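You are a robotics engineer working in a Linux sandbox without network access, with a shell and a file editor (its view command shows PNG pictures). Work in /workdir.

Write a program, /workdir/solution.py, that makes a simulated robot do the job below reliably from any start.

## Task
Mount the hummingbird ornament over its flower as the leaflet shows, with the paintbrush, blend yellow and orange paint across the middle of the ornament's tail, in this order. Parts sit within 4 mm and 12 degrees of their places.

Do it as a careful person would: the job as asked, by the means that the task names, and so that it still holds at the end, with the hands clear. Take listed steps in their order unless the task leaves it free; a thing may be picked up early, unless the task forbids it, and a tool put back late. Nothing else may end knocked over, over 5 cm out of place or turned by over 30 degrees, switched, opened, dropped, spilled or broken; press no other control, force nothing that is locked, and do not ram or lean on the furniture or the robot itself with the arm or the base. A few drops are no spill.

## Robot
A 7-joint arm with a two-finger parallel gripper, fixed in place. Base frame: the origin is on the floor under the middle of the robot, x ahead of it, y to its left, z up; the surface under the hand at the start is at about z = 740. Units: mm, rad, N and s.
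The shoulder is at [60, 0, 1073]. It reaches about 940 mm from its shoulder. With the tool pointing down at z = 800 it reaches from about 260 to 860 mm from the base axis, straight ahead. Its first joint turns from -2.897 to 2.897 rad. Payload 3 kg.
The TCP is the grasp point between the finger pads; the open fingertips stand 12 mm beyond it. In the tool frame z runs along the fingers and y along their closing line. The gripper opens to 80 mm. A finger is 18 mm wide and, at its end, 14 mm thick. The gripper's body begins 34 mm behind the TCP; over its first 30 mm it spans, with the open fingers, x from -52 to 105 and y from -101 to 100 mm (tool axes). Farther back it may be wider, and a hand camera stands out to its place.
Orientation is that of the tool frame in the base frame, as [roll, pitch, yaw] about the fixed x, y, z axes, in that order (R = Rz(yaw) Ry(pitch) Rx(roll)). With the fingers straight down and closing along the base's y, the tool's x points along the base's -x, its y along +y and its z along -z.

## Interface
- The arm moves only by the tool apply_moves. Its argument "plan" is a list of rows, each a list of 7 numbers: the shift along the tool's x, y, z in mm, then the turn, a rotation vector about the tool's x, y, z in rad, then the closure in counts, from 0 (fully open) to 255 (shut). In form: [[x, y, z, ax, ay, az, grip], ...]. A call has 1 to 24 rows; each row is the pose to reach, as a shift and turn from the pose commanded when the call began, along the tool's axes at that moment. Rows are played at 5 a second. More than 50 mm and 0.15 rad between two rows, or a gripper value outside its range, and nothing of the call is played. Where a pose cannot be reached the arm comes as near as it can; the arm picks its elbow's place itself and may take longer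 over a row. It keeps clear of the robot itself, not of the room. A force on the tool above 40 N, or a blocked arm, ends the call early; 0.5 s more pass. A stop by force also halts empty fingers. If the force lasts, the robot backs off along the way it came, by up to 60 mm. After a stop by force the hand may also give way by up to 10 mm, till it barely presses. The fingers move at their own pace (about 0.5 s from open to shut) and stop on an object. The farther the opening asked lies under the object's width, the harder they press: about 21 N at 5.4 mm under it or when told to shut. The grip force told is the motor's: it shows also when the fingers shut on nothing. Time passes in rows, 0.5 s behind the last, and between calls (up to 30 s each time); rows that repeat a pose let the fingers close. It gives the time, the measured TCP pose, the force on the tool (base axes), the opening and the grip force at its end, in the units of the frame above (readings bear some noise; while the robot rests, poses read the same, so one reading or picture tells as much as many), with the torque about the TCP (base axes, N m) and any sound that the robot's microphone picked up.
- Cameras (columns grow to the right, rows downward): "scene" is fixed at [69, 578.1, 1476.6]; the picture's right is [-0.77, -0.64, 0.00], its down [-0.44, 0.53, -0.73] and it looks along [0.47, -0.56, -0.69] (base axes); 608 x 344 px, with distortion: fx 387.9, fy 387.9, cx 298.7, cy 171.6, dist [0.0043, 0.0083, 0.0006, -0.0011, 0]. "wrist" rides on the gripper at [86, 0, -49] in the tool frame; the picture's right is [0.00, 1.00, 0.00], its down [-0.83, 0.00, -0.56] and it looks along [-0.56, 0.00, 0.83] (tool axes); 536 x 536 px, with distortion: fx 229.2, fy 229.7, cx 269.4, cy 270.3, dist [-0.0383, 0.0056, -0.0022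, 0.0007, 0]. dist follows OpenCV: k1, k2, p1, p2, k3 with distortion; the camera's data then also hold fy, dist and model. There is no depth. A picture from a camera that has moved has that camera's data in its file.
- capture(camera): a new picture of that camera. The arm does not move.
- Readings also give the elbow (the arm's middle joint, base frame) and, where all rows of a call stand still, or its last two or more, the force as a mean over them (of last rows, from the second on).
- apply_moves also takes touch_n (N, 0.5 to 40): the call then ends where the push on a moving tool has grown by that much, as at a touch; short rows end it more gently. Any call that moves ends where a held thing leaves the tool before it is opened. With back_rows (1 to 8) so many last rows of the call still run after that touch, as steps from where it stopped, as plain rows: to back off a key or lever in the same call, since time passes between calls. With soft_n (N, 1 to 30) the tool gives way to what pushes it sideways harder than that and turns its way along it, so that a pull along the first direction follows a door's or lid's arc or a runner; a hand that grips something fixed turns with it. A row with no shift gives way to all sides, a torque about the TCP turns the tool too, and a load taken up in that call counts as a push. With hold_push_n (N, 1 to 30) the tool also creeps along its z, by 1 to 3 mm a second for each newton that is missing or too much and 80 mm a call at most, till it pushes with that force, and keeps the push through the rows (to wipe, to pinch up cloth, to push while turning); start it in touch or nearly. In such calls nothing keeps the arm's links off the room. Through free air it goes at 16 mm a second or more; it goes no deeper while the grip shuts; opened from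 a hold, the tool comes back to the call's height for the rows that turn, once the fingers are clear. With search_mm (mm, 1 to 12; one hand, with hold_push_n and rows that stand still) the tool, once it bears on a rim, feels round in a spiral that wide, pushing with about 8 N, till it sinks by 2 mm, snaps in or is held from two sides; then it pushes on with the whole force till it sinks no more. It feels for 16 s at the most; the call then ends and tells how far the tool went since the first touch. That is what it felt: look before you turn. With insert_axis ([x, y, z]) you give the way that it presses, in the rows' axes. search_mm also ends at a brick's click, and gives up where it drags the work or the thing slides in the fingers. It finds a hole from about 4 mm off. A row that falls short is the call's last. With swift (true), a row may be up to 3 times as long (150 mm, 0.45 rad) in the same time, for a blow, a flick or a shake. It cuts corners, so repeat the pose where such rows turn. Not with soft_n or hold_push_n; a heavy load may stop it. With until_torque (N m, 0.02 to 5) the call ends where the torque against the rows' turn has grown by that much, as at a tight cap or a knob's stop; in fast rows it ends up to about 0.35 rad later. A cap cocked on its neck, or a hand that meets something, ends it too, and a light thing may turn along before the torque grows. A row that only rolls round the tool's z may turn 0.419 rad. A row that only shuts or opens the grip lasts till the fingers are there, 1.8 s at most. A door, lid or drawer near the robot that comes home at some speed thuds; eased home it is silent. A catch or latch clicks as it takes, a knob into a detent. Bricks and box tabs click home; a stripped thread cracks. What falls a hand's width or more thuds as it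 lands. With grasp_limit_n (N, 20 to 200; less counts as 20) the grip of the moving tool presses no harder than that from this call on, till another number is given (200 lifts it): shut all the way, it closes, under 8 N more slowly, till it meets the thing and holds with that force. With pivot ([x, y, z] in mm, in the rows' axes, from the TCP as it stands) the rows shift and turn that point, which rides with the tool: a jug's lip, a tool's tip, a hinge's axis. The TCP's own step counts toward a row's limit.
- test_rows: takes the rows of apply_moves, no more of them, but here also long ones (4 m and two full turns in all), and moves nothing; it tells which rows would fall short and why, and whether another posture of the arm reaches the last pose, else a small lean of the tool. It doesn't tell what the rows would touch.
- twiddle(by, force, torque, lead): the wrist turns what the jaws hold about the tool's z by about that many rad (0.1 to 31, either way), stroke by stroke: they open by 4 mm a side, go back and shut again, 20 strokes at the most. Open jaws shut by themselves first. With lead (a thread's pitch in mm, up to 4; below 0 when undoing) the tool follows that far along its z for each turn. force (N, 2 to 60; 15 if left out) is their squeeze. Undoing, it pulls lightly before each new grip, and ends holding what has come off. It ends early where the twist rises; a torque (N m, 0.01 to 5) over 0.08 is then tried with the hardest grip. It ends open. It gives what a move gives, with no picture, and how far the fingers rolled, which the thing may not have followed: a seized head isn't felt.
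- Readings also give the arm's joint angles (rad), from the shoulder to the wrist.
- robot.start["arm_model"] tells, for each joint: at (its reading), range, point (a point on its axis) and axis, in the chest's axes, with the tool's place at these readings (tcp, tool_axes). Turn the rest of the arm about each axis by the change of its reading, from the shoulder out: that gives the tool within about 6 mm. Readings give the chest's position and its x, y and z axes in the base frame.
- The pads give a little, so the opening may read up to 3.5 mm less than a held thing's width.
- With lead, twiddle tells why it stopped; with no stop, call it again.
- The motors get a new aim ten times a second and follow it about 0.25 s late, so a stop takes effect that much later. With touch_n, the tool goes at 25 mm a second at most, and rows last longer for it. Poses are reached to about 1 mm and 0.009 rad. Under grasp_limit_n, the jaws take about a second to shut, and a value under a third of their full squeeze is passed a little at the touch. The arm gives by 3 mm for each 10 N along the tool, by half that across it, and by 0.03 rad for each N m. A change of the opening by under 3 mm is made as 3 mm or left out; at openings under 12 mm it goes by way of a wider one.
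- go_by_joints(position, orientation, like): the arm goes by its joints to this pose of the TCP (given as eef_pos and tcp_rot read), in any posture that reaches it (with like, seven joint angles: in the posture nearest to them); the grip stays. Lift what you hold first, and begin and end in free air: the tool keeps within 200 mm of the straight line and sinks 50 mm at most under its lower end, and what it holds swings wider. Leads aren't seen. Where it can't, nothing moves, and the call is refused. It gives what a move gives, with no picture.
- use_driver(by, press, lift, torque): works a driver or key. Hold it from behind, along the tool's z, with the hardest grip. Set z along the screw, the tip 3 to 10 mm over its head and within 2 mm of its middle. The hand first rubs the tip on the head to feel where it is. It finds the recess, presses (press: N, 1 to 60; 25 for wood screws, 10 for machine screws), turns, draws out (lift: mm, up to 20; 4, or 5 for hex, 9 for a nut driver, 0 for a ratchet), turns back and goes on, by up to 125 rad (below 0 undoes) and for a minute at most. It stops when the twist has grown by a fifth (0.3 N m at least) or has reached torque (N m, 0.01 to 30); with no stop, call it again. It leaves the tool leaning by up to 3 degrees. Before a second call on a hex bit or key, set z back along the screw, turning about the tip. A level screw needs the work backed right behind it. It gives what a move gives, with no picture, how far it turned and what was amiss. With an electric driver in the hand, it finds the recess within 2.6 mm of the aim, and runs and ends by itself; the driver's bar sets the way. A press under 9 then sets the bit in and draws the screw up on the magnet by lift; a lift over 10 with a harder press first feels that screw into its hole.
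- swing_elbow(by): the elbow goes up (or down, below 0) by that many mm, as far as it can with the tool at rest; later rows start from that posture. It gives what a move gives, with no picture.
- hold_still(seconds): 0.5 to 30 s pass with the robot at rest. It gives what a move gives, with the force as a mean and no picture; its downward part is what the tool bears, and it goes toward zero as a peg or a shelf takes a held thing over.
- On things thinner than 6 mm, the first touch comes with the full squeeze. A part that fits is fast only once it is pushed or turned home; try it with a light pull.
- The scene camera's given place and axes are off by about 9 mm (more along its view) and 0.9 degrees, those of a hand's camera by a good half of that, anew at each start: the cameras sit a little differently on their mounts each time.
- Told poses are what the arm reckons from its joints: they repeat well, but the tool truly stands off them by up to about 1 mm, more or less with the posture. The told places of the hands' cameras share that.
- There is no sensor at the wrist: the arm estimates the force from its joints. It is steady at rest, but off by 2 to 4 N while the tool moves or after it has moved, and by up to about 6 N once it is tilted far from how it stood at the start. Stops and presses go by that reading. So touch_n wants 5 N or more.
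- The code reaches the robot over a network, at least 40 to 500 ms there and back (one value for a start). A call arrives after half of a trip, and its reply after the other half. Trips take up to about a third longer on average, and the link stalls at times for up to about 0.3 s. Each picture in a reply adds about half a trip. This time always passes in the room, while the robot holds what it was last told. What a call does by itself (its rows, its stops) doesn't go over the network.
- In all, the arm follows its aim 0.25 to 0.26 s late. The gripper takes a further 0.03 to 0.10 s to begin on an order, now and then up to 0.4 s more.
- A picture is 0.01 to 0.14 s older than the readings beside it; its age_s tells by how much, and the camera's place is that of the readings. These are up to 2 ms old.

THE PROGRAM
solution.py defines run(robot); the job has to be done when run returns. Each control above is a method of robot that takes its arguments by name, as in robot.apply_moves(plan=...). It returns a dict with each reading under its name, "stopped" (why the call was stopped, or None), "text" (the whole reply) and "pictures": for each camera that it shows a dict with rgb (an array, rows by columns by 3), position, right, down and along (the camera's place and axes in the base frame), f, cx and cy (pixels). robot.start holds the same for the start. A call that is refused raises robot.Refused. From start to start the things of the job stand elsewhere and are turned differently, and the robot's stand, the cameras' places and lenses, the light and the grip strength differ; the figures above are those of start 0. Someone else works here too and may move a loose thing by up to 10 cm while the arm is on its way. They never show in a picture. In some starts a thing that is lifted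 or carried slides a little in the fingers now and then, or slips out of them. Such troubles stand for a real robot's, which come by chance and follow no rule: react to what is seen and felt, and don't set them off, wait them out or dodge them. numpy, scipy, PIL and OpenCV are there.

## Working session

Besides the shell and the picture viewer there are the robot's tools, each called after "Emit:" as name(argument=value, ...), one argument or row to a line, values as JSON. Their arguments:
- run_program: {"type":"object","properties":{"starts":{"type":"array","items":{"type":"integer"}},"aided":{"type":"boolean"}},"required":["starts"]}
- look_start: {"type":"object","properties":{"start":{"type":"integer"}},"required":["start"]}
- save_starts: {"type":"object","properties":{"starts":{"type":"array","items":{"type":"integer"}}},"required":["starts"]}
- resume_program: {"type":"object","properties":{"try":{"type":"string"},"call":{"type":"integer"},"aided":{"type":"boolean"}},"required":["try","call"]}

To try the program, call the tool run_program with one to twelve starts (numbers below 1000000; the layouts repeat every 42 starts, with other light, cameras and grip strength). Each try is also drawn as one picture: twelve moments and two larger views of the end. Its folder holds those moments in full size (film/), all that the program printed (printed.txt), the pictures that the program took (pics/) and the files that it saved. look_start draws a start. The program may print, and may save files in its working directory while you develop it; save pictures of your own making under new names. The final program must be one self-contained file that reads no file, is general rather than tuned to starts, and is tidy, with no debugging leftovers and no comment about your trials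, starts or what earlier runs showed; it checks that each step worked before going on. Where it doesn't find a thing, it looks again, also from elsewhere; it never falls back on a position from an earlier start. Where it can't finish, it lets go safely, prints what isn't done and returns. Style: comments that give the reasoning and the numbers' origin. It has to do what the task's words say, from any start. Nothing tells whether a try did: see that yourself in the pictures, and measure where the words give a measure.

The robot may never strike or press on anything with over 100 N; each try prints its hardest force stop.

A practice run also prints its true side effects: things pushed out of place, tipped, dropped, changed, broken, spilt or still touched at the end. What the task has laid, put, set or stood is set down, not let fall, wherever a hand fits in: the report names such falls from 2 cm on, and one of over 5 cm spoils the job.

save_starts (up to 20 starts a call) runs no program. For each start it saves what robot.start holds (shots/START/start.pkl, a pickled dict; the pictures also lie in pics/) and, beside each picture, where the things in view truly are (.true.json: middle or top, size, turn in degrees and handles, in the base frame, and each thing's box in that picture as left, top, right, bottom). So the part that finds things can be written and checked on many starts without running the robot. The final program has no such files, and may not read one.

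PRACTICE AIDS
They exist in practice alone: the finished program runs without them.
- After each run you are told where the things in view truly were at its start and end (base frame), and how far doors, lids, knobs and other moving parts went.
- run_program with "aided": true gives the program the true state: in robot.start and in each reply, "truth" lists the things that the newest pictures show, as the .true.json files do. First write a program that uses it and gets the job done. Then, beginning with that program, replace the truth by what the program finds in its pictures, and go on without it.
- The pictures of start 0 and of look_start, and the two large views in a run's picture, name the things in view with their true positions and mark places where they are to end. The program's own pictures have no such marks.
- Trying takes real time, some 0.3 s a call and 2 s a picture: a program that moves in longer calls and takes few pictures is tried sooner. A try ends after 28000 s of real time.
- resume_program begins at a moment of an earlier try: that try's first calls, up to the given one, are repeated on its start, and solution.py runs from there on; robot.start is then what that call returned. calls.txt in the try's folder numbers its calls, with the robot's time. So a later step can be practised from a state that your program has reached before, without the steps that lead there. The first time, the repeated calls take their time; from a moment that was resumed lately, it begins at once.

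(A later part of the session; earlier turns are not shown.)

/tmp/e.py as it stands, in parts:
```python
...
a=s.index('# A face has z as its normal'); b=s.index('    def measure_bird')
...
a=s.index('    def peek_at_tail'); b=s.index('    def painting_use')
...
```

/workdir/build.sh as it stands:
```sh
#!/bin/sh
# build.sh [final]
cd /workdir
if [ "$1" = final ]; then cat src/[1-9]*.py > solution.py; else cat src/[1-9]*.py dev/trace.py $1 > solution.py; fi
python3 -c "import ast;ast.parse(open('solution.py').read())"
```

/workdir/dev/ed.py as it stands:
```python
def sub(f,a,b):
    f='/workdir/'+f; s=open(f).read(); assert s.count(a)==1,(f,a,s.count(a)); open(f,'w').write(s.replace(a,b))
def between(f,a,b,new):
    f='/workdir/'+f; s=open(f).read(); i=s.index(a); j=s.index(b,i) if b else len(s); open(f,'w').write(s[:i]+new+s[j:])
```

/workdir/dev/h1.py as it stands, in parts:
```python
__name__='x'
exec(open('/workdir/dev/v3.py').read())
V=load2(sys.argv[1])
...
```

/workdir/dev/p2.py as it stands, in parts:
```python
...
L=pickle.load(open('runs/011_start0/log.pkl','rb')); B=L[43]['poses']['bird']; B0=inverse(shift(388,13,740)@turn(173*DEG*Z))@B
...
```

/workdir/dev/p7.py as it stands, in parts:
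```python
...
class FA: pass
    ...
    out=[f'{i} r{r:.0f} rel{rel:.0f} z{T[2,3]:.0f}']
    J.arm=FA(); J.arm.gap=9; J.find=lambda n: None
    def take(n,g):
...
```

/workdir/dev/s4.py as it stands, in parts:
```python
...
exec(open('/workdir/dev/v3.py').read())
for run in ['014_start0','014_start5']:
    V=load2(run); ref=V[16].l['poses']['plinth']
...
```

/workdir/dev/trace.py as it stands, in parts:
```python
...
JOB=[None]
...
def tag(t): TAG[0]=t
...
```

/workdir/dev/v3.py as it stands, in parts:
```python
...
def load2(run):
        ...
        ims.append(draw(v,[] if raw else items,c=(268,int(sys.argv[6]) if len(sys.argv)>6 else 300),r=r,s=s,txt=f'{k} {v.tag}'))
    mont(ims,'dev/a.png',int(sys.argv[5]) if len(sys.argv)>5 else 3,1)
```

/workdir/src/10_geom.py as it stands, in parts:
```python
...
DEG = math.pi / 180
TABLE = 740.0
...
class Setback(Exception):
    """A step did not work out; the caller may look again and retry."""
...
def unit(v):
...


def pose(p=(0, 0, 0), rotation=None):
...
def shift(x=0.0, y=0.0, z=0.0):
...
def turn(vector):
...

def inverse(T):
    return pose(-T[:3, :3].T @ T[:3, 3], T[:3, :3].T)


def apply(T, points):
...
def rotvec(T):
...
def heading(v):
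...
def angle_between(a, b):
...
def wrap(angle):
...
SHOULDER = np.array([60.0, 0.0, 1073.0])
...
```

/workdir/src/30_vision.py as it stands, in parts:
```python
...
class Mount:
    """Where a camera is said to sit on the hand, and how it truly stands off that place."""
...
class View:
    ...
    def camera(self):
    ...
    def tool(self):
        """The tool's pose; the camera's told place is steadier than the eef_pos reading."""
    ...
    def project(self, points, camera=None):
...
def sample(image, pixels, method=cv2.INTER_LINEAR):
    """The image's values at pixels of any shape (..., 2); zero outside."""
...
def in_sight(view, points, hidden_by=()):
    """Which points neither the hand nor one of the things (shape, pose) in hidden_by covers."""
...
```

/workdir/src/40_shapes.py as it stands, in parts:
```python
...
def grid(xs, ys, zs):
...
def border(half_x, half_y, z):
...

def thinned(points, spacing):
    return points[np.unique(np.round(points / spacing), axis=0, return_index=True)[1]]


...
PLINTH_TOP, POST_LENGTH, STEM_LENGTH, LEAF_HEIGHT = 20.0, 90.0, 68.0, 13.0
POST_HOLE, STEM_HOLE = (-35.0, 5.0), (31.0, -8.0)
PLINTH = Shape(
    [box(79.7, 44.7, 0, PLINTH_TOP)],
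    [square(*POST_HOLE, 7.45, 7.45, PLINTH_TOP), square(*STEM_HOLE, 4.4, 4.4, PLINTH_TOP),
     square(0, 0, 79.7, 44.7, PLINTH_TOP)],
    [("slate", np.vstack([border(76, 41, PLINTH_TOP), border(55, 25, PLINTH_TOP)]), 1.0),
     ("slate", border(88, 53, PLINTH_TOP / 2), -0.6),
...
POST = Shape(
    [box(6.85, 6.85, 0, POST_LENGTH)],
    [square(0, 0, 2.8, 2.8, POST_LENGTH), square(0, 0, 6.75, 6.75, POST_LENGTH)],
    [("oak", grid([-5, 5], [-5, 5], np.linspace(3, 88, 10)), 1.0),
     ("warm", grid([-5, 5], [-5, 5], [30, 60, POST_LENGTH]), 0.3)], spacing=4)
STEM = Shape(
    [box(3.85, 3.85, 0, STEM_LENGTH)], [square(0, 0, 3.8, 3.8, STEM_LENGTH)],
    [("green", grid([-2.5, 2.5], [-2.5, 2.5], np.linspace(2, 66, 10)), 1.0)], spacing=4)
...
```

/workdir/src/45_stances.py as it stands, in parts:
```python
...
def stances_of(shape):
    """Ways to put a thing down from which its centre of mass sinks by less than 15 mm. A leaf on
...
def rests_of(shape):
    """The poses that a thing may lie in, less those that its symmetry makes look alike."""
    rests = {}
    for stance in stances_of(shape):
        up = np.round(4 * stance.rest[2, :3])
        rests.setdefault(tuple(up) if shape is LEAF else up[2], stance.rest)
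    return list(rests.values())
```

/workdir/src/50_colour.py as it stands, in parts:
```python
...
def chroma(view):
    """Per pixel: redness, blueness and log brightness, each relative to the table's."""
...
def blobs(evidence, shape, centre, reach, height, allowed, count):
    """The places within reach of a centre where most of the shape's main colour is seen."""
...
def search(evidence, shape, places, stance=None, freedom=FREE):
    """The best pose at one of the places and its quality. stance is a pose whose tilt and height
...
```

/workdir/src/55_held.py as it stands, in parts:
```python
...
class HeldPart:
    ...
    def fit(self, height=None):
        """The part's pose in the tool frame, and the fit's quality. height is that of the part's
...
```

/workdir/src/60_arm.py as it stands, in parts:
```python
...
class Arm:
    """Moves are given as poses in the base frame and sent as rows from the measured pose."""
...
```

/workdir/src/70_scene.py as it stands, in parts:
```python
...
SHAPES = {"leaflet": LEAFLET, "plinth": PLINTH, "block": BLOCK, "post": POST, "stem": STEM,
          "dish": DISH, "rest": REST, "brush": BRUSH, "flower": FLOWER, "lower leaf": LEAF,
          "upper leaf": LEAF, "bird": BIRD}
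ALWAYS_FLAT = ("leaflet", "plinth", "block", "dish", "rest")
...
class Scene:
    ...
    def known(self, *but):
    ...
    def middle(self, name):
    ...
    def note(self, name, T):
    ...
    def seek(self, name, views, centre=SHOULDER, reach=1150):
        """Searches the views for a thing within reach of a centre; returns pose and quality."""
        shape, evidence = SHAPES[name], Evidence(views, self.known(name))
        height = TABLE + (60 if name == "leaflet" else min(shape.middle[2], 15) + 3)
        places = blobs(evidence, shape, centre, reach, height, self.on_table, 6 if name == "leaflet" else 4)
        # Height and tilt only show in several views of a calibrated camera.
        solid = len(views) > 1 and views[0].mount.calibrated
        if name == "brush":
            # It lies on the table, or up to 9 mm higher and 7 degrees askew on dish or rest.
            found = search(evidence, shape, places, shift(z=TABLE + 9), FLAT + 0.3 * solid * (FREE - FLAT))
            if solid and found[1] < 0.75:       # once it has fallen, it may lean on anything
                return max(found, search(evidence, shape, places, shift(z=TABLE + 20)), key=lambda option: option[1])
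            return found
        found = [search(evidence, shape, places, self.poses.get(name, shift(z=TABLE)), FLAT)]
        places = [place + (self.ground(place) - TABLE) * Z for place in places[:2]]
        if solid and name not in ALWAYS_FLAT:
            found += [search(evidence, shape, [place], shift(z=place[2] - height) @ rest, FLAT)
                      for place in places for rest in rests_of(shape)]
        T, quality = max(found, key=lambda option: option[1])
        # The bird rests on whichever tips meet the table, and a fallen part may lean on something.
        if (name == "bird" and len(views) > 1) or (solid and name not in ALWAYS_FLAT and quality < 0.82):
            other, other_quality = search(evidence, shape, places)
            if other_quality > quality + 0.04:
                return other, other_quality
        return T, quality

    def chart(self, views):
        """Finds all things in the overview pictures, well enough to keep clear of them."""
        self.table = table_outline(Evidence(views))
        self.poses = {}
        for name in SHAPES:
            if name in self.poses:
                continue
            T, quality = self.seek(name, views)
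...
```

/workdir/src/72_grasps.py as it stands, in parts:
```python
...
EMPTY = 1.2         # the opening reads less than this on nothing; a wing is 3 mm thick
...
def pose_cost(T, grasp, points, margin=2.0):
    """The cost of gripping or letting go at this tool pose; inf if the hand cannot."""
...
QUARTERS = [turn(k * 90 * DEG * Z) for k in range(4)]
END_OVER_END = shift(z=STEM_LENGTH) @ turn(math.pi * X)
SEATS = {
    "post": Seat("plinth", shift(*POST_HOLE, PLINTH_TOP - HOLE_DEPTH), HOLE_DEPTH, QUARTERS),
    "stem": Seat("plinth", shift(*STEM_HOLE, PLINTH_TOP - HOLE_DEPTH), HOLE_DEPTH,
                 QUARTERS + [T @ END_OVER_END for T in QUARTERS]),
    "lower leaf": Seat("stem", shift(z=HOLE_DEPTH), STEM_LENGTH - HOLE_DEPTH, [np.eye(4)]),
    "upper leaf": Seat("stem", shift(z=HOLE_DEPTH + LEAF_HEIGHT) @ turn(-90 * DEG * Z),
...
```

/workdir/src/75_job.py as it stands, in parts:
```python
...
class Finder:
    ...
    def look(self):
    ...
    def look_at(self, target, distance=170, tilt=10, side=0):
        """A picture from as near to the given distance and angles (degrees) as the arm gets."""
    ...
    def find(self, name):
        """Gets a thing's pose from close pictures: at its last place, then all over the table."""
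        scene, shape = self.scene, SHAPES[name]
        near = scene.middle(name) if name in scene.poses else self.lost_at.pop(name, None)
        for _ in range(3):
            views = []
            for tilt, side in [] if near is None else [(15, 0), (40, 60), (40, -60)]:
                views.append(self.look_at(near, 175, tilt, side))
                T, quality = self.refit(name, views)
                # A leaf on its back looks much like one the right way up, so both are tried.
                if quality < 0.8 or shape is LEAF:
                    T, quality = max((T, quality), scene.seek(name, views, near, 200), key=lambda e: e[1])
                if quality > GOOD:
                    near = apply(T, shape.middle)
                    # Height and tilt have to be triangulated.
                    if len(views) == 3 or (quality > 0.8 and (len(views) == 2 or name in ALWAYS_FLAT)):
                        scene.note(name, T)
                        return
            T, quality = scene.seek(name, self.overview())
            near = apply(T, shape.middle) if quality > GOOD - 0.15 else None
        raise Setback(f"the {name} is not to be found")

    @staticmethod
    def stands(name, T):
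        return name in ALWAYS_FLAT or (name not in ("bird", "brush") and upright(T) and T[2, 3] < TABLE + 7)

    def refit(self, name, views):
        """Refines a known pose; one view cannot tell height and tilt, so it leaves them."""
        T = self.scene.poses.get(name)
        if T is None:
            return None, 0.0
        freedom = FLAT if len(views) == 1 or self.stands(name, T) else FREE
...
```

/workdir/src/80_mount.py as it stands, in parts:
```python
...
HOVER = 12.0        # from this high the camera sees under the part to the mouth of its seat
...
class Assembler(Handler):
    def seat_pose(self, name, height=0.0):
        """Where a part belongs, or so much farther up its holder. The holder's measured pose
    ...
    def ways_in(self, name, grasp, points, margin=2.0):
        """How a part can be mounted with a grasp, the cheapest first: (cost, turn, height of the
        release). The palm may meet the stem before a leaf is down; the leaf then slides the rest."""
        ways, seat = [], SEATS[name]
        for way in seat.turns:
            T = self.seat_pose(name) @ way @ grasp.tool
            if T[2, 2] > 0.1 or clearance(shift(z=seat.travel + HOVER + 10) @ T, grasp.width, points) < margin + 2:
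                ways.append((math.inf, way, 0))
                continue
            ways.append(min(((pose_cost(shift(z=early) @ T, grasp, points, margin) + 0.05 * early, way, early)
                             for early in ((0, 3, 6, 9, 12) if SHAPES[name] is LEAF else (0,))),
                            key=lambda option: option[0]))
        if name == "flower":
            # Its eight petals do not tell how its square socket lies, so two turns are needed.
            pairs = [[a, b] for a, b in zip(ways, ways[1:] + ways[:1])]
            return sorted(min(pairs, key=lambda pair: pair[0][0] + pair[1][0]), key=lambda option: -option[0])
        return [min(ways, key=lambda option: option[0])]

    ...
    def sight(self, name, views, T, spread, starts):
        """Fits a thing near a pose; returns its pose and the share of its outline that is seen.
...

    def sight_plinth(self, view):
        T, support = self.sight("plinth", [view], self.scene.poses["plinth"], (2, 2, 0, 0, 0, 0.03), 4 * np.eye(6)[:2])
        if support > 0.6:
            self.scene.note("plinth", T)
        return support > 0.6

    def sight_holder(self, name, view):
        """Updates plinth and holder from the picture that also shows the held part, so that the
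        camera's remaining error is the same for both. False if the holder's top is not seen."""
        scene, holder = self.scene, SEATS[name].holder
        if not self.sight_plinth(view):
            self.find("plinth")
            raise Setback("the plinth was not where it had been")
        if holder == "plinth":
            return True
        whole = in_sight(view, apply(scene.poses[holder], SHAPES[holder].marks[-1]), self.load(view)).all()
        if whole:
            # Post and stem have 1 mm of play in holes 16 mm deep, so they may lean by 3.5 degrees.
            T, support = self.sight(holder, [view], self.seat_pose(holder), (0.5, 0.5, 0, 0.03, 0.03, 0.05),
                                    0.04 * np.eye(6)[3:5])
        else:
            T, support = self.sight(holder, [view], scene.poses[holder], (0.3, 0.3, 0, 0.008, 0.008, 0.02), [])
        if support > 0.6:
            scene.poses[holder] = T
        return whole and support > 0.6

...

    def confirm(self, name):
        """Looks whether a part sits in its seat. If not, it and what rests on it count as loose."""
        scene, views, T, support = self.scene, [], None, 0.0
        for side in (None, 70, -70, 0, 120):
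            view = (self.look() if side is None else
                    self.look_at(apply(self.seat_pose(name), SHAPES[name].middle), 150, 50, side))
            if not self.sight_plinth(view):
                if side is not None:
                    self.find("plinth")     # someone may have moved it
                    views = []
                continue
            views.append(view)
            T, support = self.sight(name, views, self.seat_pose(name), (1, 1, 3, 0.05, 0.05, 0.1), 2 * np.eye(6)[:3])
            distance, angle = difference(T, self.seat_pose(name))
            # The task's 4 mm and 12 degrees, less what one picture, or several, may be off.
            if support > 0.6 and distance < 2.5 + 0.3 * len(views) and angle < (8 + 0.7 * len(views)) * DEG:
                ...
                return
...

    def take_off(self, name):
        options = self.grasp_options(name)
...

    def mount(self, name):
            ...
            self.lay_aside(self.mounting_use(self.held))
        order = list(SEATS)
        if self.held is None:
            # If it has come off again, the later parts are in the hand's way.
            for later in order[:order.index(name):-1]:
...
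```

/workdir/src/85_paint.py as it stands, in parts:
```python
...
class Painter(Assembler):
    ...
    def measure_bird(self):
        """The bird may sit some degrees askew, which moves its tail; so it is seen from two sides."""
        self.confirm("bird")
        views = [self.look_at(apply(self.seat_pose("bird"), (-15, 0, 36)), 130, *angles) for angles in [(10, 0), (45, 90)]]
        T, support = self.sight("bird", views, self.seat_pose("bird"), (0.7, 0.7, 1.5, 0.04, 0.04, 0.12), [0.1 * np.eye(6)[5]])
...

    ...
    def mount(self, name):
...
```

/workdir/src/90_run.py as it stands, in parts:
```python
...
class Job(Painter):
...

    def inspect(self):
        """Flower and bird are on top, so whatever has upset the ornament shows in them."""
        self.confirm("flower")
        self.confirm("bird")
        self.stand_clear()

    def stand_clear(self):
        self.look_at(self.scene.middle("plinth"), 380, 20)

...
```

```bash
cd /workdir && python3 - <<'EOF'
exec(open('/workdir/dev/ed.py').read())
sub('src/10_geom.py','''def inverse(T):
    return pose(-T[:3, :3].T @ T[:3, 3], T[:3, :3].T)
''','''def inverse(T):
    """Not by transposing, with which rounding errors would grow in poses that are often refined."""
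    return np.linalg.inv(T)
''')
EOF
cat > dev/q1.py <<'EOF'
__name__='x'
exec(open('/workdir/dev/v3.py').read())
ims=[]
for run,ks in [('022_start30',[13,14,17,18,19,23,24,51,52]),('022_start3',[14,15]),('015_start24',None),('015_start31',None),('014_start5',None),('014_start0',None)]:
    V=load2(run)
    for k in ks or [k for k,v in enumerate(V) if v.tag=='find post']:
        v=V[k]; T=next((u.l['poses']['post'] for u in V[k+1:k+4] if u.tag!='find post' and 'post' in u.l['poses']),None)
        if T is None: continue
        for E in (T,T@shift(z=90)@turn(math.pi*X)):
            c=apply(E,90*Z); f=unit(v.camera[:3,3]-c)@E[:3,2]
            if f<0.15: continue
            br=chroma(v)[2].copy()
            inner=grid([-1,0,1],[-1,0,1],90); ring=border(4.8,4.8,90)
            d=[np.median(sample(br,v.project(apply(E,ring+s))))-sample(br,v.project(apply(E,inner+s))).mean() for s in grid([-1,0,1],[-1,0,1],0)]
            im=sample(v.rgb,v.project(apply(E,grid(np.arange(-10,10,0.125),np.arange(-10,10,0.125),90))),cv2.INTER_CUBIC).reshape(160,160,3).copy()
            cv2.putText(im,f'{run[-2:]}:{k} f{f:.2f}',(2,12),0,0.45,(255,0,0)); cv2.putText(im,f'{d[4]:.2f} {max(d):.2f}',(2,155),0,0.45,(255,0,0)); ims.append(im)
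while len(ims)%8: ims.append(0*ims[0])
cv2.imwrite('dev/a.png',np.vstack([np.hstack(ims[i:i+8]) for i in range(0,len(ims),8)])[...,::-1])
EOF
python3 dev/q1.py
```

```text
(no output)
```

View /workdir/dev/a.png

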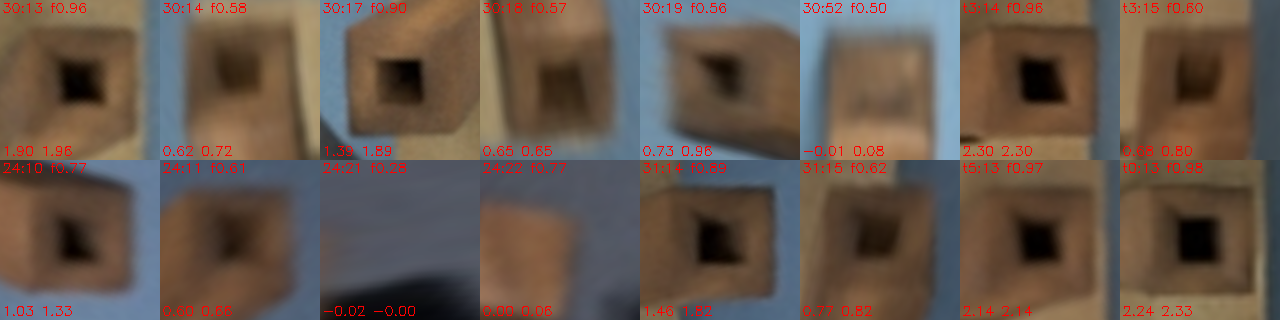

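```bash
cd /workdir && cat > /tmp/e.py <<'EOF'
exec(open('/workdir/dev/ed.py').read())
f='src/75_job.py'
sub(f,'''                        scene.note(name, T)
                        return
''','''                        scene.note(name, T)
                        return self.orient_post(views) if shape is POST else None
''')
sub(f,'''    @staticmethod
    def stands(name, T):''','''    def orient_post(self, views):
        """The post's outline is the same both ways round. So one of its ends is looked at: the
        socket in its top is darker than the wood round it by a factor of 1.8 or more."""
        T = self.scene.poses["post"]
        ends = sorted([T, T @ end_over_end(POST_LENGTH)], key=lambda E: E[:3, 2] @ (unit(T[:3, 3] - SHOULDER) - Z))
        for k in range(5):
            for view, (E, other) in itertools.product(views, (ends, ends[::-1])):
                inside = apply(E, grid([-1, 0, 1], [-1, 0, 1], POST_LENGTH))
                around = apply(E, border(4.8, 4.8, POST_LENGTH))
                if (unit(view.camera[:3, 3] - inside[4]) @ E[:3, 2] > 0.55
                        and in_sight(view, inside, self.scene.known("post")).all()):
                    light = [np.median(sample(chroma(view)[2].copy(), view.project(p))) for p in (inside, around)]
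                    self.scene.poses["post"] = E if light[1] - light[0] > math.log(1.35) else other
                    return
            E = ends[k % 2]
            side = wrap(heading(-E[:3, 2]) - heading(E[:3, 3] - SHOULDER)) / DEG
            tilt = min(angle_between(E[:3, 2], Z) / DEG, 55 + 5 * k)
            views = [self.look_at(apply(E, POST_LENGTH * Z), 150, tilt, side)]
        raise Setback("the ends of the post cannot be seen")

    @staticmethod
    def stands(name, T):''')
f='src/72_grasps.py'
sub(f,'END_OVER_END = shift(z=STEM_LENGTH) @ turn(math.pi * X)\n','')
sub(f,'[T @ END_OVER_END for T in QUARTERS]','[T @ end_over_end(STEM_LENGTH) for T in QUARTERS]')
sub('src/40_shapes.py','''def thinned(points, spacing):''','''def end_over_end(length):
    return shift(z=length) @ turn(math.pi * X)


def thinned(points, spacing):''')
sub('src/45_stances.py','''    rests = {}
    for stance in stances_of(shape):''','''    rests = {4.0: shift(z=TABLE)} if shape in (POST, STEM) else {}     # these may also land on end
    for stance in stances_of(shape):''')
EOF
python3 /tmp/e.py; grep -n "END_OVER_END" src/*.py dev/*.py | cut -c1-150; sed -n 12,60p dev/p2.py; sed -n 1,174p src/10_geom.py | grep -n "def \|^[A-Z_]* *[=,]"
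```

```text
        t=ts[0]; Y_=turn(t['yaw']*DEG*Z); c=np.array(t['centre'])
        if n=='bird' and t['tilt']>45 and c[2]<762: T=shift(c[0],c[1],740)@Y_@B0
        elif n=='bird':
            ax=rotvec(B0)*(1,1,0); T=shift(*c)@Y_@turn(unit(ax)*t['tilt']*DEG)@shift(*-BIRD.middle); T[2,3]+=max(0,740-apply(T,BIRD.corners)[:,2].min())
        elif n=='brush': T=shift(*c)@Y_
        else: T=shift(*c)@Y_@shift(*-SHAPES[n].middle); T[2,3]=744 if n in('post','stem') else 740
        S.poses[n]=T
    S.table=ConvexHull(np.array([(-900,-900),(1000,-900),(1000,900),(-900,900)]))
    J=(Painter if 'Painter' in globals() else Assembler).__new__(Painter if 'Painter' in globals() else Assembler); J.scene=S; J.held=None
    return J
class Done(Exception): pass
if sys.argv[0].endswith('p2.py'):
  for i in eval(sys.argv[1]):
    J=layout(i); S=J.scene; out=[]; t0=time.time()
    if 'plinth' not in S.poses: print(i,'no plinth'); continue
    J.find=lambda n: None
    for name in SEATS:
        if name in S.poses:
            use=J.mounting_use(name); log=[]
            def take(n,g): log.append((g,S.poses[n],S.cloud(n))); J.held=n; out.append(f'[{n} {g.tool[:3,3].round().tolist()} w{g.width} sk{g.skew/DEG:.0f} {pose_cost(S.poses[n]@entry(g),g,S.cloud(n)):.1f}]') if g.cost>=1 or n!=name else 0
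            def put(T): S.poses[J.held]=T; log.append(None)
            J.take,J.put_down=take,put
            try:
                J.fetch(name,use); g,T,pts=log[-1]; w=J.ways_in(name,g,pts)[0]
                out.append(f"{name[:5]} {'RE%d '%(len(log)//2) if len(log)>1 else ''}{g.cost:.1f}+{pose_cost(T@g.tool,g,pts):.1f}+{w[0]:.1f}"+(f" e{w[2]}{'x' if abs(g.tool[0,1])>.9 else 'y'}" if 'leaf' in name else ''))
            except Setback as e: out.append(f'{name} FAIL {e}')
        else: out.append(name+' -')
        S.poses[name]=J.seat_pose(name); S.mounted.append(name)
    print(i,' | '.join(out),f'{time.time()-t0:.0f}s',flush=True)
12:DEG = math.pi / 180
13:TABLE = 740.0
14:X, Y, Z = np.eye(3)
29:def unit(v):
34:def pose(p=(0, 0, 0), rotation=None):
42:def shift(x=0.0, y=0.0, z=0.0):
46:def turn(vector):
50:def inverse(T):
55:def apply(T, points):
59:def rotvec(T):
63:def difference(A, B):
68:def between(A, B, share):
74:def line(A, B, step, turn_step=0.1):
81:def heading(v):
85:def angle_between(a, b):
89:def wrap(angle):
93:def frame(p, z_axis, y_axis):
100:def rolled(T, y_axis):
106:DOWN = pose(rotation=np.diag([-1.0, 1.0, -1.0]))
114:SHOULDER = np.array([60.0, 0.0, 1073.0])
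115:UPPER, FORE, ELBOW_OFFSET, WRIST_OFFSET, WRIST_TO_TCP = 316.0, 384.0, 82.5, 88.0, 207.0
117:JOINT_LOW = np.array([-2.6, -1.0, -1.0, 0.55, -2.4, 0.22, -3.55])
118:JOINT_HIGH = np.array([2.6, 1.65, 1.0, 2.92, 2.4, 3.0, 1.98])
120:JOINT_SLACK = np.array([0.1, 0.1, 0.1, 0.05, 0.1, 0.1, 0.08])
123:def forward(q):
130:def posture(T):
167:def strain(T):
```

```bash
cd /workdir && cat > dev/q2.py <<'EOF'
__name__='x'
exec(open('/workdir/dev/v3.py').read())
for run in sys.argv[1].split(','):
    V=load2(run); P0=next(v.l['poses']['plinth'] for v in V if v.tag.startswith('take')); R=[]
    for k,v in enumerate(V[:75]):
        if not v.tag.startswith('insert') or not v.l['held']: continue
        if k%2 and v.tag==V[k-1].tag==V[k-2].tag==V[k-3].tag: continue
        hid=[(SHAPES[n],T) for n,T in v.l['poses'].items() if n!='plinth']+[(SHAPES[v.l['held']],v.tool@v.l['grip'])]
        out=[]
        for sp in [(2,2,0,0,0,0.03),(2,2,0.5,0,0,0.03),(2,2,0.5,0.003,0.003,0.03)]:
            fits=[fit([v],PLINTH,P0,sp,P0,hid,(4,3,2,2),s) for s in [np.zeros(6),*(4*np.eye(6)[:2]),*(-4*np.eye(6)[:2])]]
            T,q=max([(fits[0][0],fits[0][1]+0.04)]+fits[1:],key=lambda o:o[1])
            hole=(*(POST_HOLE if v.l['held'] in('post','bird') else STEM_HOLE),20)
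            out.append((apply(inverse(P0)@T,hole)-hole).round(1).tolist()+[round(float(q),2)])
        print(run[-7:],k,v.tag[7:12],f"el{unit(v.camera[:3,3]-apply(P0,hole))[2]:.2f}",*out)
EOF
python3 dev/q2.py 022_start30,022_start3
```

```text
start30 27 post el0.52 [-0.8, 1.2, 0.0, 0.64] [0.3, -0.8, 0.9, 1.0] [0.5, -0.9, 1.0, 1.01]
start30 28 post el0.33 [-0.6, 1.5, 0.0, 0.71] [0.1, 0.7, 0.5, 0.95] [0.6, 0.1, 0.8, 0.96]
start30 29 post el0.28 [3.3, 5.8, 0.0, 0.74] [-0.2, 0.5, 0.8, 1.0] [0.0, 0.3, 0.8, 1.01]
start30 30 post el0.29 [-0.6, 3.4, 0.0, 0.74] [0.0, 0.2, 0.6, 1.0] [0.3, -0.1, 0.7, 1.01]
start30 32 post el0.21 [-1.7, 2.0, 0.0, 0.85] [1.8, 1.5, 0.4, 0.73] [1.0, 1.0, 0.9, 0.65]
start30 34 post el0.29 [-0.3, 0.6, 0.0, 0.99] [0.1, 0.2, 0.3, 1.03] [0.4, -0.1, 0.4, 1.03]
start30 36 post el0.21 [-2.1, 2.2, 0.0, 0.84] [-1.2, 1.6, 0.5, 0.89] [-1.3, 1.5, 0.5, 0.95]
start30 38 post el0.19 [-1.9, 2.1, 0.0, 0.82] [-1.0, 1.4, 0.6, 0.99] [0.2, 1.0, 0.8, 0.81]
start30 40 post el0.20 [-1.7, 2.0, 0.0, 0.9] [-1.2, 1.6, 0.3, 0.89] [0.7, 1.4, 0.7, 0.72]
start30 42 post el0.19 [-1.4, 1.9, 0.0, 0.95] [-0.9, 1.5, 0.3, 0.89] [-0.0, 0.5, 0.4, 0.65]
start30 44 post el0.19 [-1.4, 1.7, 0.0, 0.94] [-0.5, 1.3, 0.4, 0.89] [-0.1, 1.1, 0.5, 0.9]
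start30 46 post el0.21 [-1.8, 2.1, 0.0, 0.84] [-0.2, 1.3, 0.7, 0.88] [0.3, 1.1, 0.9, 0.88]
start30 48 post el0.20 [-1.7, 1.9, 0.0, 0.88] [-0.6, 1.3, 0.5, 0.89] [0.5, 1.0, 0.7, 0.88]
start30 55 post el0.58 [-0.7, -2.0, 0.0, 0.79] [0.9, -0.8, 1.2, 0.98] [0.9, -0.8, 1.2, 0.96]
start30 56 post el0.44 [-0.9, -1.8, 0.0, 0.51] [0.9, -0.9, 1.1, 0.85] [0.8, -1.0, 1.0, 0.86]
start30 58 post el0.58 [-0.4, -1.7, 0.0, 0.68] [1.3, -0.7, 1.0, 0.87] [1.4, -0.7, 1.1, 0.87]
start30 59 post el0.44 [-0.7, -1.2, 0.0, 0.6] [0.7, -0.7, 0.7, 0.81] [0.7, -1.0, 0.7, 0.82]
start30 60 post el0.42 [0.3, -1.3, 0.0, 0.54] [0.9, -0.6, 0.8, 0.84] [0.9, -0.4, 0.7, 0.86]
start30 62 post el0.58 [-0.5, -1.4, 0.0, 0.73] [1.0, -0.5, 0.9, 0.93] [1.1, -0.4, 1.1, 0.92]
start30 63 post el0.46 [-0.7, -1.4, 0.0, 0.57] [0.9, -0.8, 0.8, 0.83] [0.7, -0.9, 0.8, 0.85]
start30 64 post el0.42 [0.1, -1.5, 0.0, 0.48] [0.9, -0.5, 1.0, 0.83] [0.9, -0.3, 0.9, 0.85]
start30 66 post el0.59 [-0.6, -1.6, 0.0, 0.77] [0.7, -0.7, 0.9, 0.91] [0.7, -0.7, 0.9, 0.91]
_start3 18 post el0.91 [0.3, -0.9, 0.0, 0.82] [0.3, -1.0, -0.2, 0.8] [0.3, -1.0, -0.2, 0.77]
_start3 19 post el0.88 [0.3, -1.2, 0.0, 0.84] [0.2, -1.4, -0.5, 0.8] [0.3, -0.5, -0.2, 0.83]
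_start3 20 post el0.88 [0.4, -0.6, 0.0, 0.87] [0.4, -0.4, 0.4, 0.88] [0.4, -0.4, 0.3, 0.89]
_start3 26 stem el0.88 [0.5, -0.3, 0.0, 1.03] [0.5, -0.3, 0.2, 1.03] [0.5, -0.3, 0.3, 1.03]
_start3 27 stem el0.85 [0.6, -0.1, 0.0, 0.99] [0.5, -0.0, -0.0, 0.99] [0.6, -0.1, -0.1, 0.99]
_start3 28 stem el0.85 [0.7, -0.1, 0.0, 0.99] [0.7, -0.1, -0.1, 0.99] [0.7, -0.1, -0.3, 1.0]
_start3 39 lower el0.95 [0.1, -0.0, 0.0, 1.03] [0.1, -0.0, 0.1, 1.03] [0.1, -0.0, -0.1, 1.03]
_start3 40 lower el0.97 [-0.0, -0.2, 0.0, 0.99] [-0.1, -0.2, -0.1, 0.99] [-0.0, -0.2, -0.2, 1.0]
_start3 41 lower el0.96 [0.2, -0.1, 0.0, 1.01] [0.2, -0.1, -0.2, 0.99] [0.2, -0.1, -0.3, 1.01]
_start3 47 upper el0.91 [0.5, -0.3, 0.0, 1.01] [0.5, -0.3, 0.1, 1.0] [0.5, -0.3, 0.0, 1.0]
_start3 48 upper el0.89 [0.6, -0.2, 0.0, 1.04] [0.6, -0.2, -0.1, 1.03] [0.6, -0.2, -0.1, 1.03]
_start3 49 upper el0.89 [0.5, -0.2, 0.0, 1.03] [0.5, -0.2, -0.0, 1.03] [0.5, -0.2, -0.1, 1.03]
_start3 55 flowe el0.92 [0.2, -0.5, 0.0, 0.91] [0.2, -0.5, 0.0, 0.91] [0.2, -0.5, 0.1, 0.91]
_start3 56 flowe el0.94 [0.3, -0.3, 0.0, 0.93] [0.2, -0.4, -0.1, 0.92] [0.3, -0.3, 0.0, 0.96]
_start3 57 flowe el0.93 [0.1, -0.1, 0.0, 0.91] [0.1, -0.1, 0.0, 0.91] [0.2, -0.0, 0.2, 0.91]
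_start3 58 flowe el0.93 [0.2, 0.1, 0.0, 0.93] [0.3, 0.1, 0.0, 0.93] [0.2, 0.1, 0.1, 0.96]
_start3 60 flowe el0.92 [0.7, -0.3, 0.0, 1.01] [0.7, -0.3, 0.3, 0.98] [0.6, -0.3, 0.1, 1.01]
_start3 66 bird el0.88 [0.0, -0.6, 0.0, 0.84] [0.0, -0.6, 0.0, 0.84] [0.1, -0.6, 0.0, 0.84]
_start3 67 bird el0.86 [0.2, -0.4, 0.0, 0.91] [0.2, -0.4, 0.2, 0.92] [0.1, -0.4, 0.2, 0.92]
_start3 68 bird el0.86 [0.2, -0.4, 0.0, 0.93] [0.2, -0.4, 0.0, 0.93] [0.1, -0.4, 0.1, 0.93]
```

```bash
cd /workdir && cat > /tmp/e.py <<'EOF'
exec(open('/workdir/dev/ed.py').read())
f='src/80_mount.py'
between(f,'    def sight_plinth(self, view):','    def sight_holder(','''    def sight_plinth(self, view):
        """The fit leaves room for the arm's own error in height and tilt, which a low view would
        otherwise take for a shift; that part of it is then dropped."""
        before = self.scene.poses["plinth"]
        T, support = self.sight("plinth", [view], before, (2, 2, 0.5, 0.003, 0.003, 0.03), 4 * np.eye(6)[:2])
        if support > 0.6:
            change = inverse(before) @ T
            self.scene.note("plinth", before @ shift(*change[:2, 3]) @ turn(rotvec(change)[2] * Z))
        return support > 0.6

''')
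sub(f,'''            ways.append(min(((pose_cost(shift(z=early) @ T, grasp, points, margin) + 0.05 * early, way, early)
''','''            # From less than 25 degrees above it, the camera misjudges how far off the mouth is.
            eye = apply(shift(z=HOVER) @ T, self.arm.mount.told[:3, 3]) - self.seat_pose(name)[:3, 3]
            blind = 5 * max(0.0, math.sin(25 * DEG) - unit(eye)[2])
            ways.append(min(((pose_cost(shift(z=early) @ T, grasp, points, margin) + blind + 0.05 * early, way, early)
''')
sub(f,'''        for side in (None, 70, -70, 0, 120):
            view = (self.look() if side is None else
                    self.look_at(apply(self.seat_pose(name), SHAPES[name].middle), 150, 50, side))
''','''        for side in [None] * self.before_camera(name) + [70, -70, 0, 120]:
            view = (self.look() if side is None else
                    self.look_at(apply(self.seat_pose(name), SHAPES[name].middle), 150, 50, side))
''')
sub(f,'''    def confirm(self, name):''','''    def before_camera(self, name):
        """Whether the camera has a part's seat near and well within its view."""
        local = apply(inverse(self.arm.pose @ self.arm.mount.told) @ self.seat_pose(name), SHAPES[name].middle)
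        return bool(np.linalg.norm(local) < 240 and angle_between(local, Z) < 38 * DEG)

    def confirm(self, name):''')
sub(f,'''        order = list(SEATS)
        if self.held is None:
''','''        if name in self.lost_at and np.linalg.norm((self.lost_at[name] - self.seat_pose(name)[:3, 3])[:2]) < 5:
            del self.lost_at[name]      # lost right over its seat, it may have dropped in
            return self.confirm(name)
        order = list(SEATS)
        if self.held is None:
''')
f='src/70_scene.py'
sub(f,'''            if other_quality > quality + 0.04:
                return other, other_quality
        return T, quality
''','''            if other_quality > quality + 0.04:
                T, quality = other, other_quality
        # It may even have been caught by the parts on the plinth.
        if solid and name not in ALWAYS_FLAT and quality < 0.75 and self.mounted:
            places = [place for z in (45, 75, 105)
                      for place in blobs(evidence, shape, self.middle("plinth"), 100, TABLE + z, self.on_table, 1)]
            other, other_quality = search(evidence, shape, places)
            if other_quality > quality + 0.04:
                T, quality = other, other_quality
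        return T, quality
''')
f='src/90_run.py'
between(f,'    def inspect(self):','    def stand_clear','''    def inspect(self):
        self.confirm_all()
        self.stand_clear()

''')
f='src/80_mount.py'
sub(f,'''    def take_off(self, name):''','''    def confirm_all(self):
        """Post and stem are mostly hidden by now; what they carry tells how they stand."""
        for name in ("bird", "flower", "upper leaf", "lower leaf"):
            self.confirm(name)

    def take_off(self, name):''')
f='src/85_paint.py'
sub(f,'''        self.confirm("bird")
        views = [self.look_at(''','''        self.confirm_all()
        views = [self.look_at(''')
s=open('dev/p2.py').read().replace("J.scene=S; J.held=None","J.scene=S; J.held=None; J.arm=type('A',(),{})(); J.arm.mount=Mount(L[-1]['told']); J.lost_at={}"); open('dev/p2.py','w').write(s)
s=open('dev/p7.py').read().replace("J.arm=FA(); ",""); open('dev/p7.py','w').write(s)
EOF
python3 /tmp/e.py; cat dev/ed.py; ./build.sh; (timeout 550 python3 dev/p2.py "range(0,42,4)" > /tmp/a.txt 2>&1 &) ; timeout 550 python3 dev/p2.py "[1,11,14,17,24,31,32,39]"; cat /tmp/a.txt
```

```text
def sub(f,a,b):
    f='/workdir/'+f; s=open(f).read(); assert s.count(a)==1,(f,a,s.count(a)); open(f,'w').write(s.replace(a,b))
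def between(f,a,b,new):
    f='/workdir/'+f; s=open(f).read(); i=s.index(a); j=s.index(b,i) if b else len(s); open(f,'w').write(s[:i]+new+s[j:])
1 post 0.0+0.0+0.0 | stem 0.0+0.0+0.0 | lower 0.1+0.0+0.9 e9y | upper 0.2+0.0+0.0 e0x | flowe 0.0+0.1+0.1 | bird 0.0+0.2+0.7 13s
11 post 0.0+0.0+0.0 | stem 0.0+0.0+0.1 | lower 0.4+0.1+0.3 e3x | upper 0.7+0.1+1.5 e12y | flowe 0.0+0.0+0.0 | bird 0.0+0.1+0.4 5s
14 post 0.0+0.0+0.0 | stem 0.0+0.0+0.2 | lower 0.4+1.3+0.3 e3x | upper 0.4+0.1+0.4 e0x | flowe 0.0+0.0+0.0 | bird 0.0+0.0+0.4 10s
17 post 0.0+0.0+0.1 | stem 0.0+0.1+0.3 | lower 0.4+0.2+0.3 e3x | upper 0.7+0.1+0.2 e0y | flowe 0.0+0.2+0.2 | [bird [5.0, -28.0, 52.0] w3 sk-12 0.4] | bird RE1 0.1+0.1+0.5 10s
24 post 0.0+0.0+0.0 | stem 0.0+0.0+0.2 | lower 0.4+0.1+0.8 e12y | upper 0.0+0.3+0.8 e6x | flowe 0.0+0.0+0.0 | bird RE1 0.0+0.3+1.5 9s
31 post 0.0+0.0+0.0 | stem 0.0+0.0+0.0 | lower 0.4+0.1+0.3 e3x | upper 0.0+0.0+0.1 e0x | [bird [4.0, -23.0, 48.0] w3 sk12 0.2] | flowe RE1 0.2+0.5+0.2 | bird 0.1+0.0+0.4 7s
32 post 0.0+0.0+0.0 | stem 0.0+0.0+0.0 | lower 0.4+0.2+0.8 e12y | upper 0.0+0.0+0.1 e0x | flowe 0.0+0.1+0.1 | bird 0.2+0.6+1.5 5s
39 post 0.0+0.0+0.0 | stem 0.0+0.0+0.3 | lower 0.1+0.0+0.9 e9y | upper 0.0+0.0+0.3 e0x | flowe 0.0+0.0+0.0 | bird 0.0+0.0+0.5 7s
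0 post 0.0+0.0+0.0 | stem 0.0+0.0+0.1 | lower 0.7+0.2+0.4 e3y | upper 0.4+0.7+0.1 e0x | flowe 0.0+0.0+0.0 | bird 0.0+0.2+0.8 14s
4 post 0.0+0.0+0.0 | stem 0.6+0.0+0.1 | lower 0.4+0.1+0.8 e3x | upper 0.0+0.1+1.2 e3x | flowe 0.0+0.0+0.0 | [bird [-27.0, -7.0, 36.0] w3 sk0 0.6] | bird RE1 0.1+0.1+0.6 16s
8 post 0.0+0.0+0.0 | stem 0.0+0.0+0.3 | lower 0.4+0.6+1.0 e12y | upper 0.7+0.1+0.2 e0y | flowe 0.0+0.0+0.1 | bird 0.0+0.1+0.4 9s
12 post 0.0+0.0+0.0 | stem 0.0+0.0+0.0 | lower 0.4+0.1+0.5 e9y | upper 0.0+0.7+0.1 e0x | flowe 0.0+0.0+0.0 | bird 0.3+0.6+1.2 6s
16 post 0.0+0.0+0.0 | stem 0.0+0.0+0.0 | lower 0.4+0.1+0.4 e3x | upper 0.2+0.3+0.0 e0x | flowe 0.0+0.0+0.0 | bird 0.0+0.0+0.5 8s
20 post 0.0+0.0+0.0 | stem 0.0+0.0+0.1 | lower 0.1+0.0+0.7 e9y | upper 0.7+0.1+0.2 e0y | flowe 0.0+0.0+0.0 | bird 0.0+0.2+0.4 7s
```

```bash
cd /workdir && cat > dev/drop.py <<'EOF'

# practice only: lets some parts go at a random moment, to exercise the recovery
PATIENCE=5
DRNG=[None]; DROPS=[]
_play=Arm.play
def _dplay(self,poses,origin=None,**o):
    j=JOB[0]
    if DRNG[0] is None:
        DRNG[0]=np.random.default_rng(int(self.robot.start['pictures']['wrist']['f']*1000))
        DROPS.extend(DRNG[0].choice(list(SEATS)+['brush'],NDROP,replace=False).tolist()); print('DEV will drop',DROPS)
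    if j and j.held in DROPS and len(poses)>2 and self.gap>EMPTY and DRNG[0].random()<(0.12 if j.held=='brush' else 0.35):
        if not _play(self,poses[:DRNG[0].integers(1,len(poses))],origin,**o): return False
        DROPS.remove(j.held); print(f'DEV DROP {j.held} #{self.robot.n} from',apply(self.pose@j.grip,SHAPES[j.held].middle).round().tolist())
        c=self.closure; self.closure=int(255*(1-(self.gap+7)/80)); _play(self,[self.pose]*3); self.closure=c; _play(self,[self.pose])
        return False
    return _play(self,poses,origin,**o)
Arm.play=_dplay
NDROP=3
EOF
./build.sh dev/drop.py
```

```text
(no output)
```

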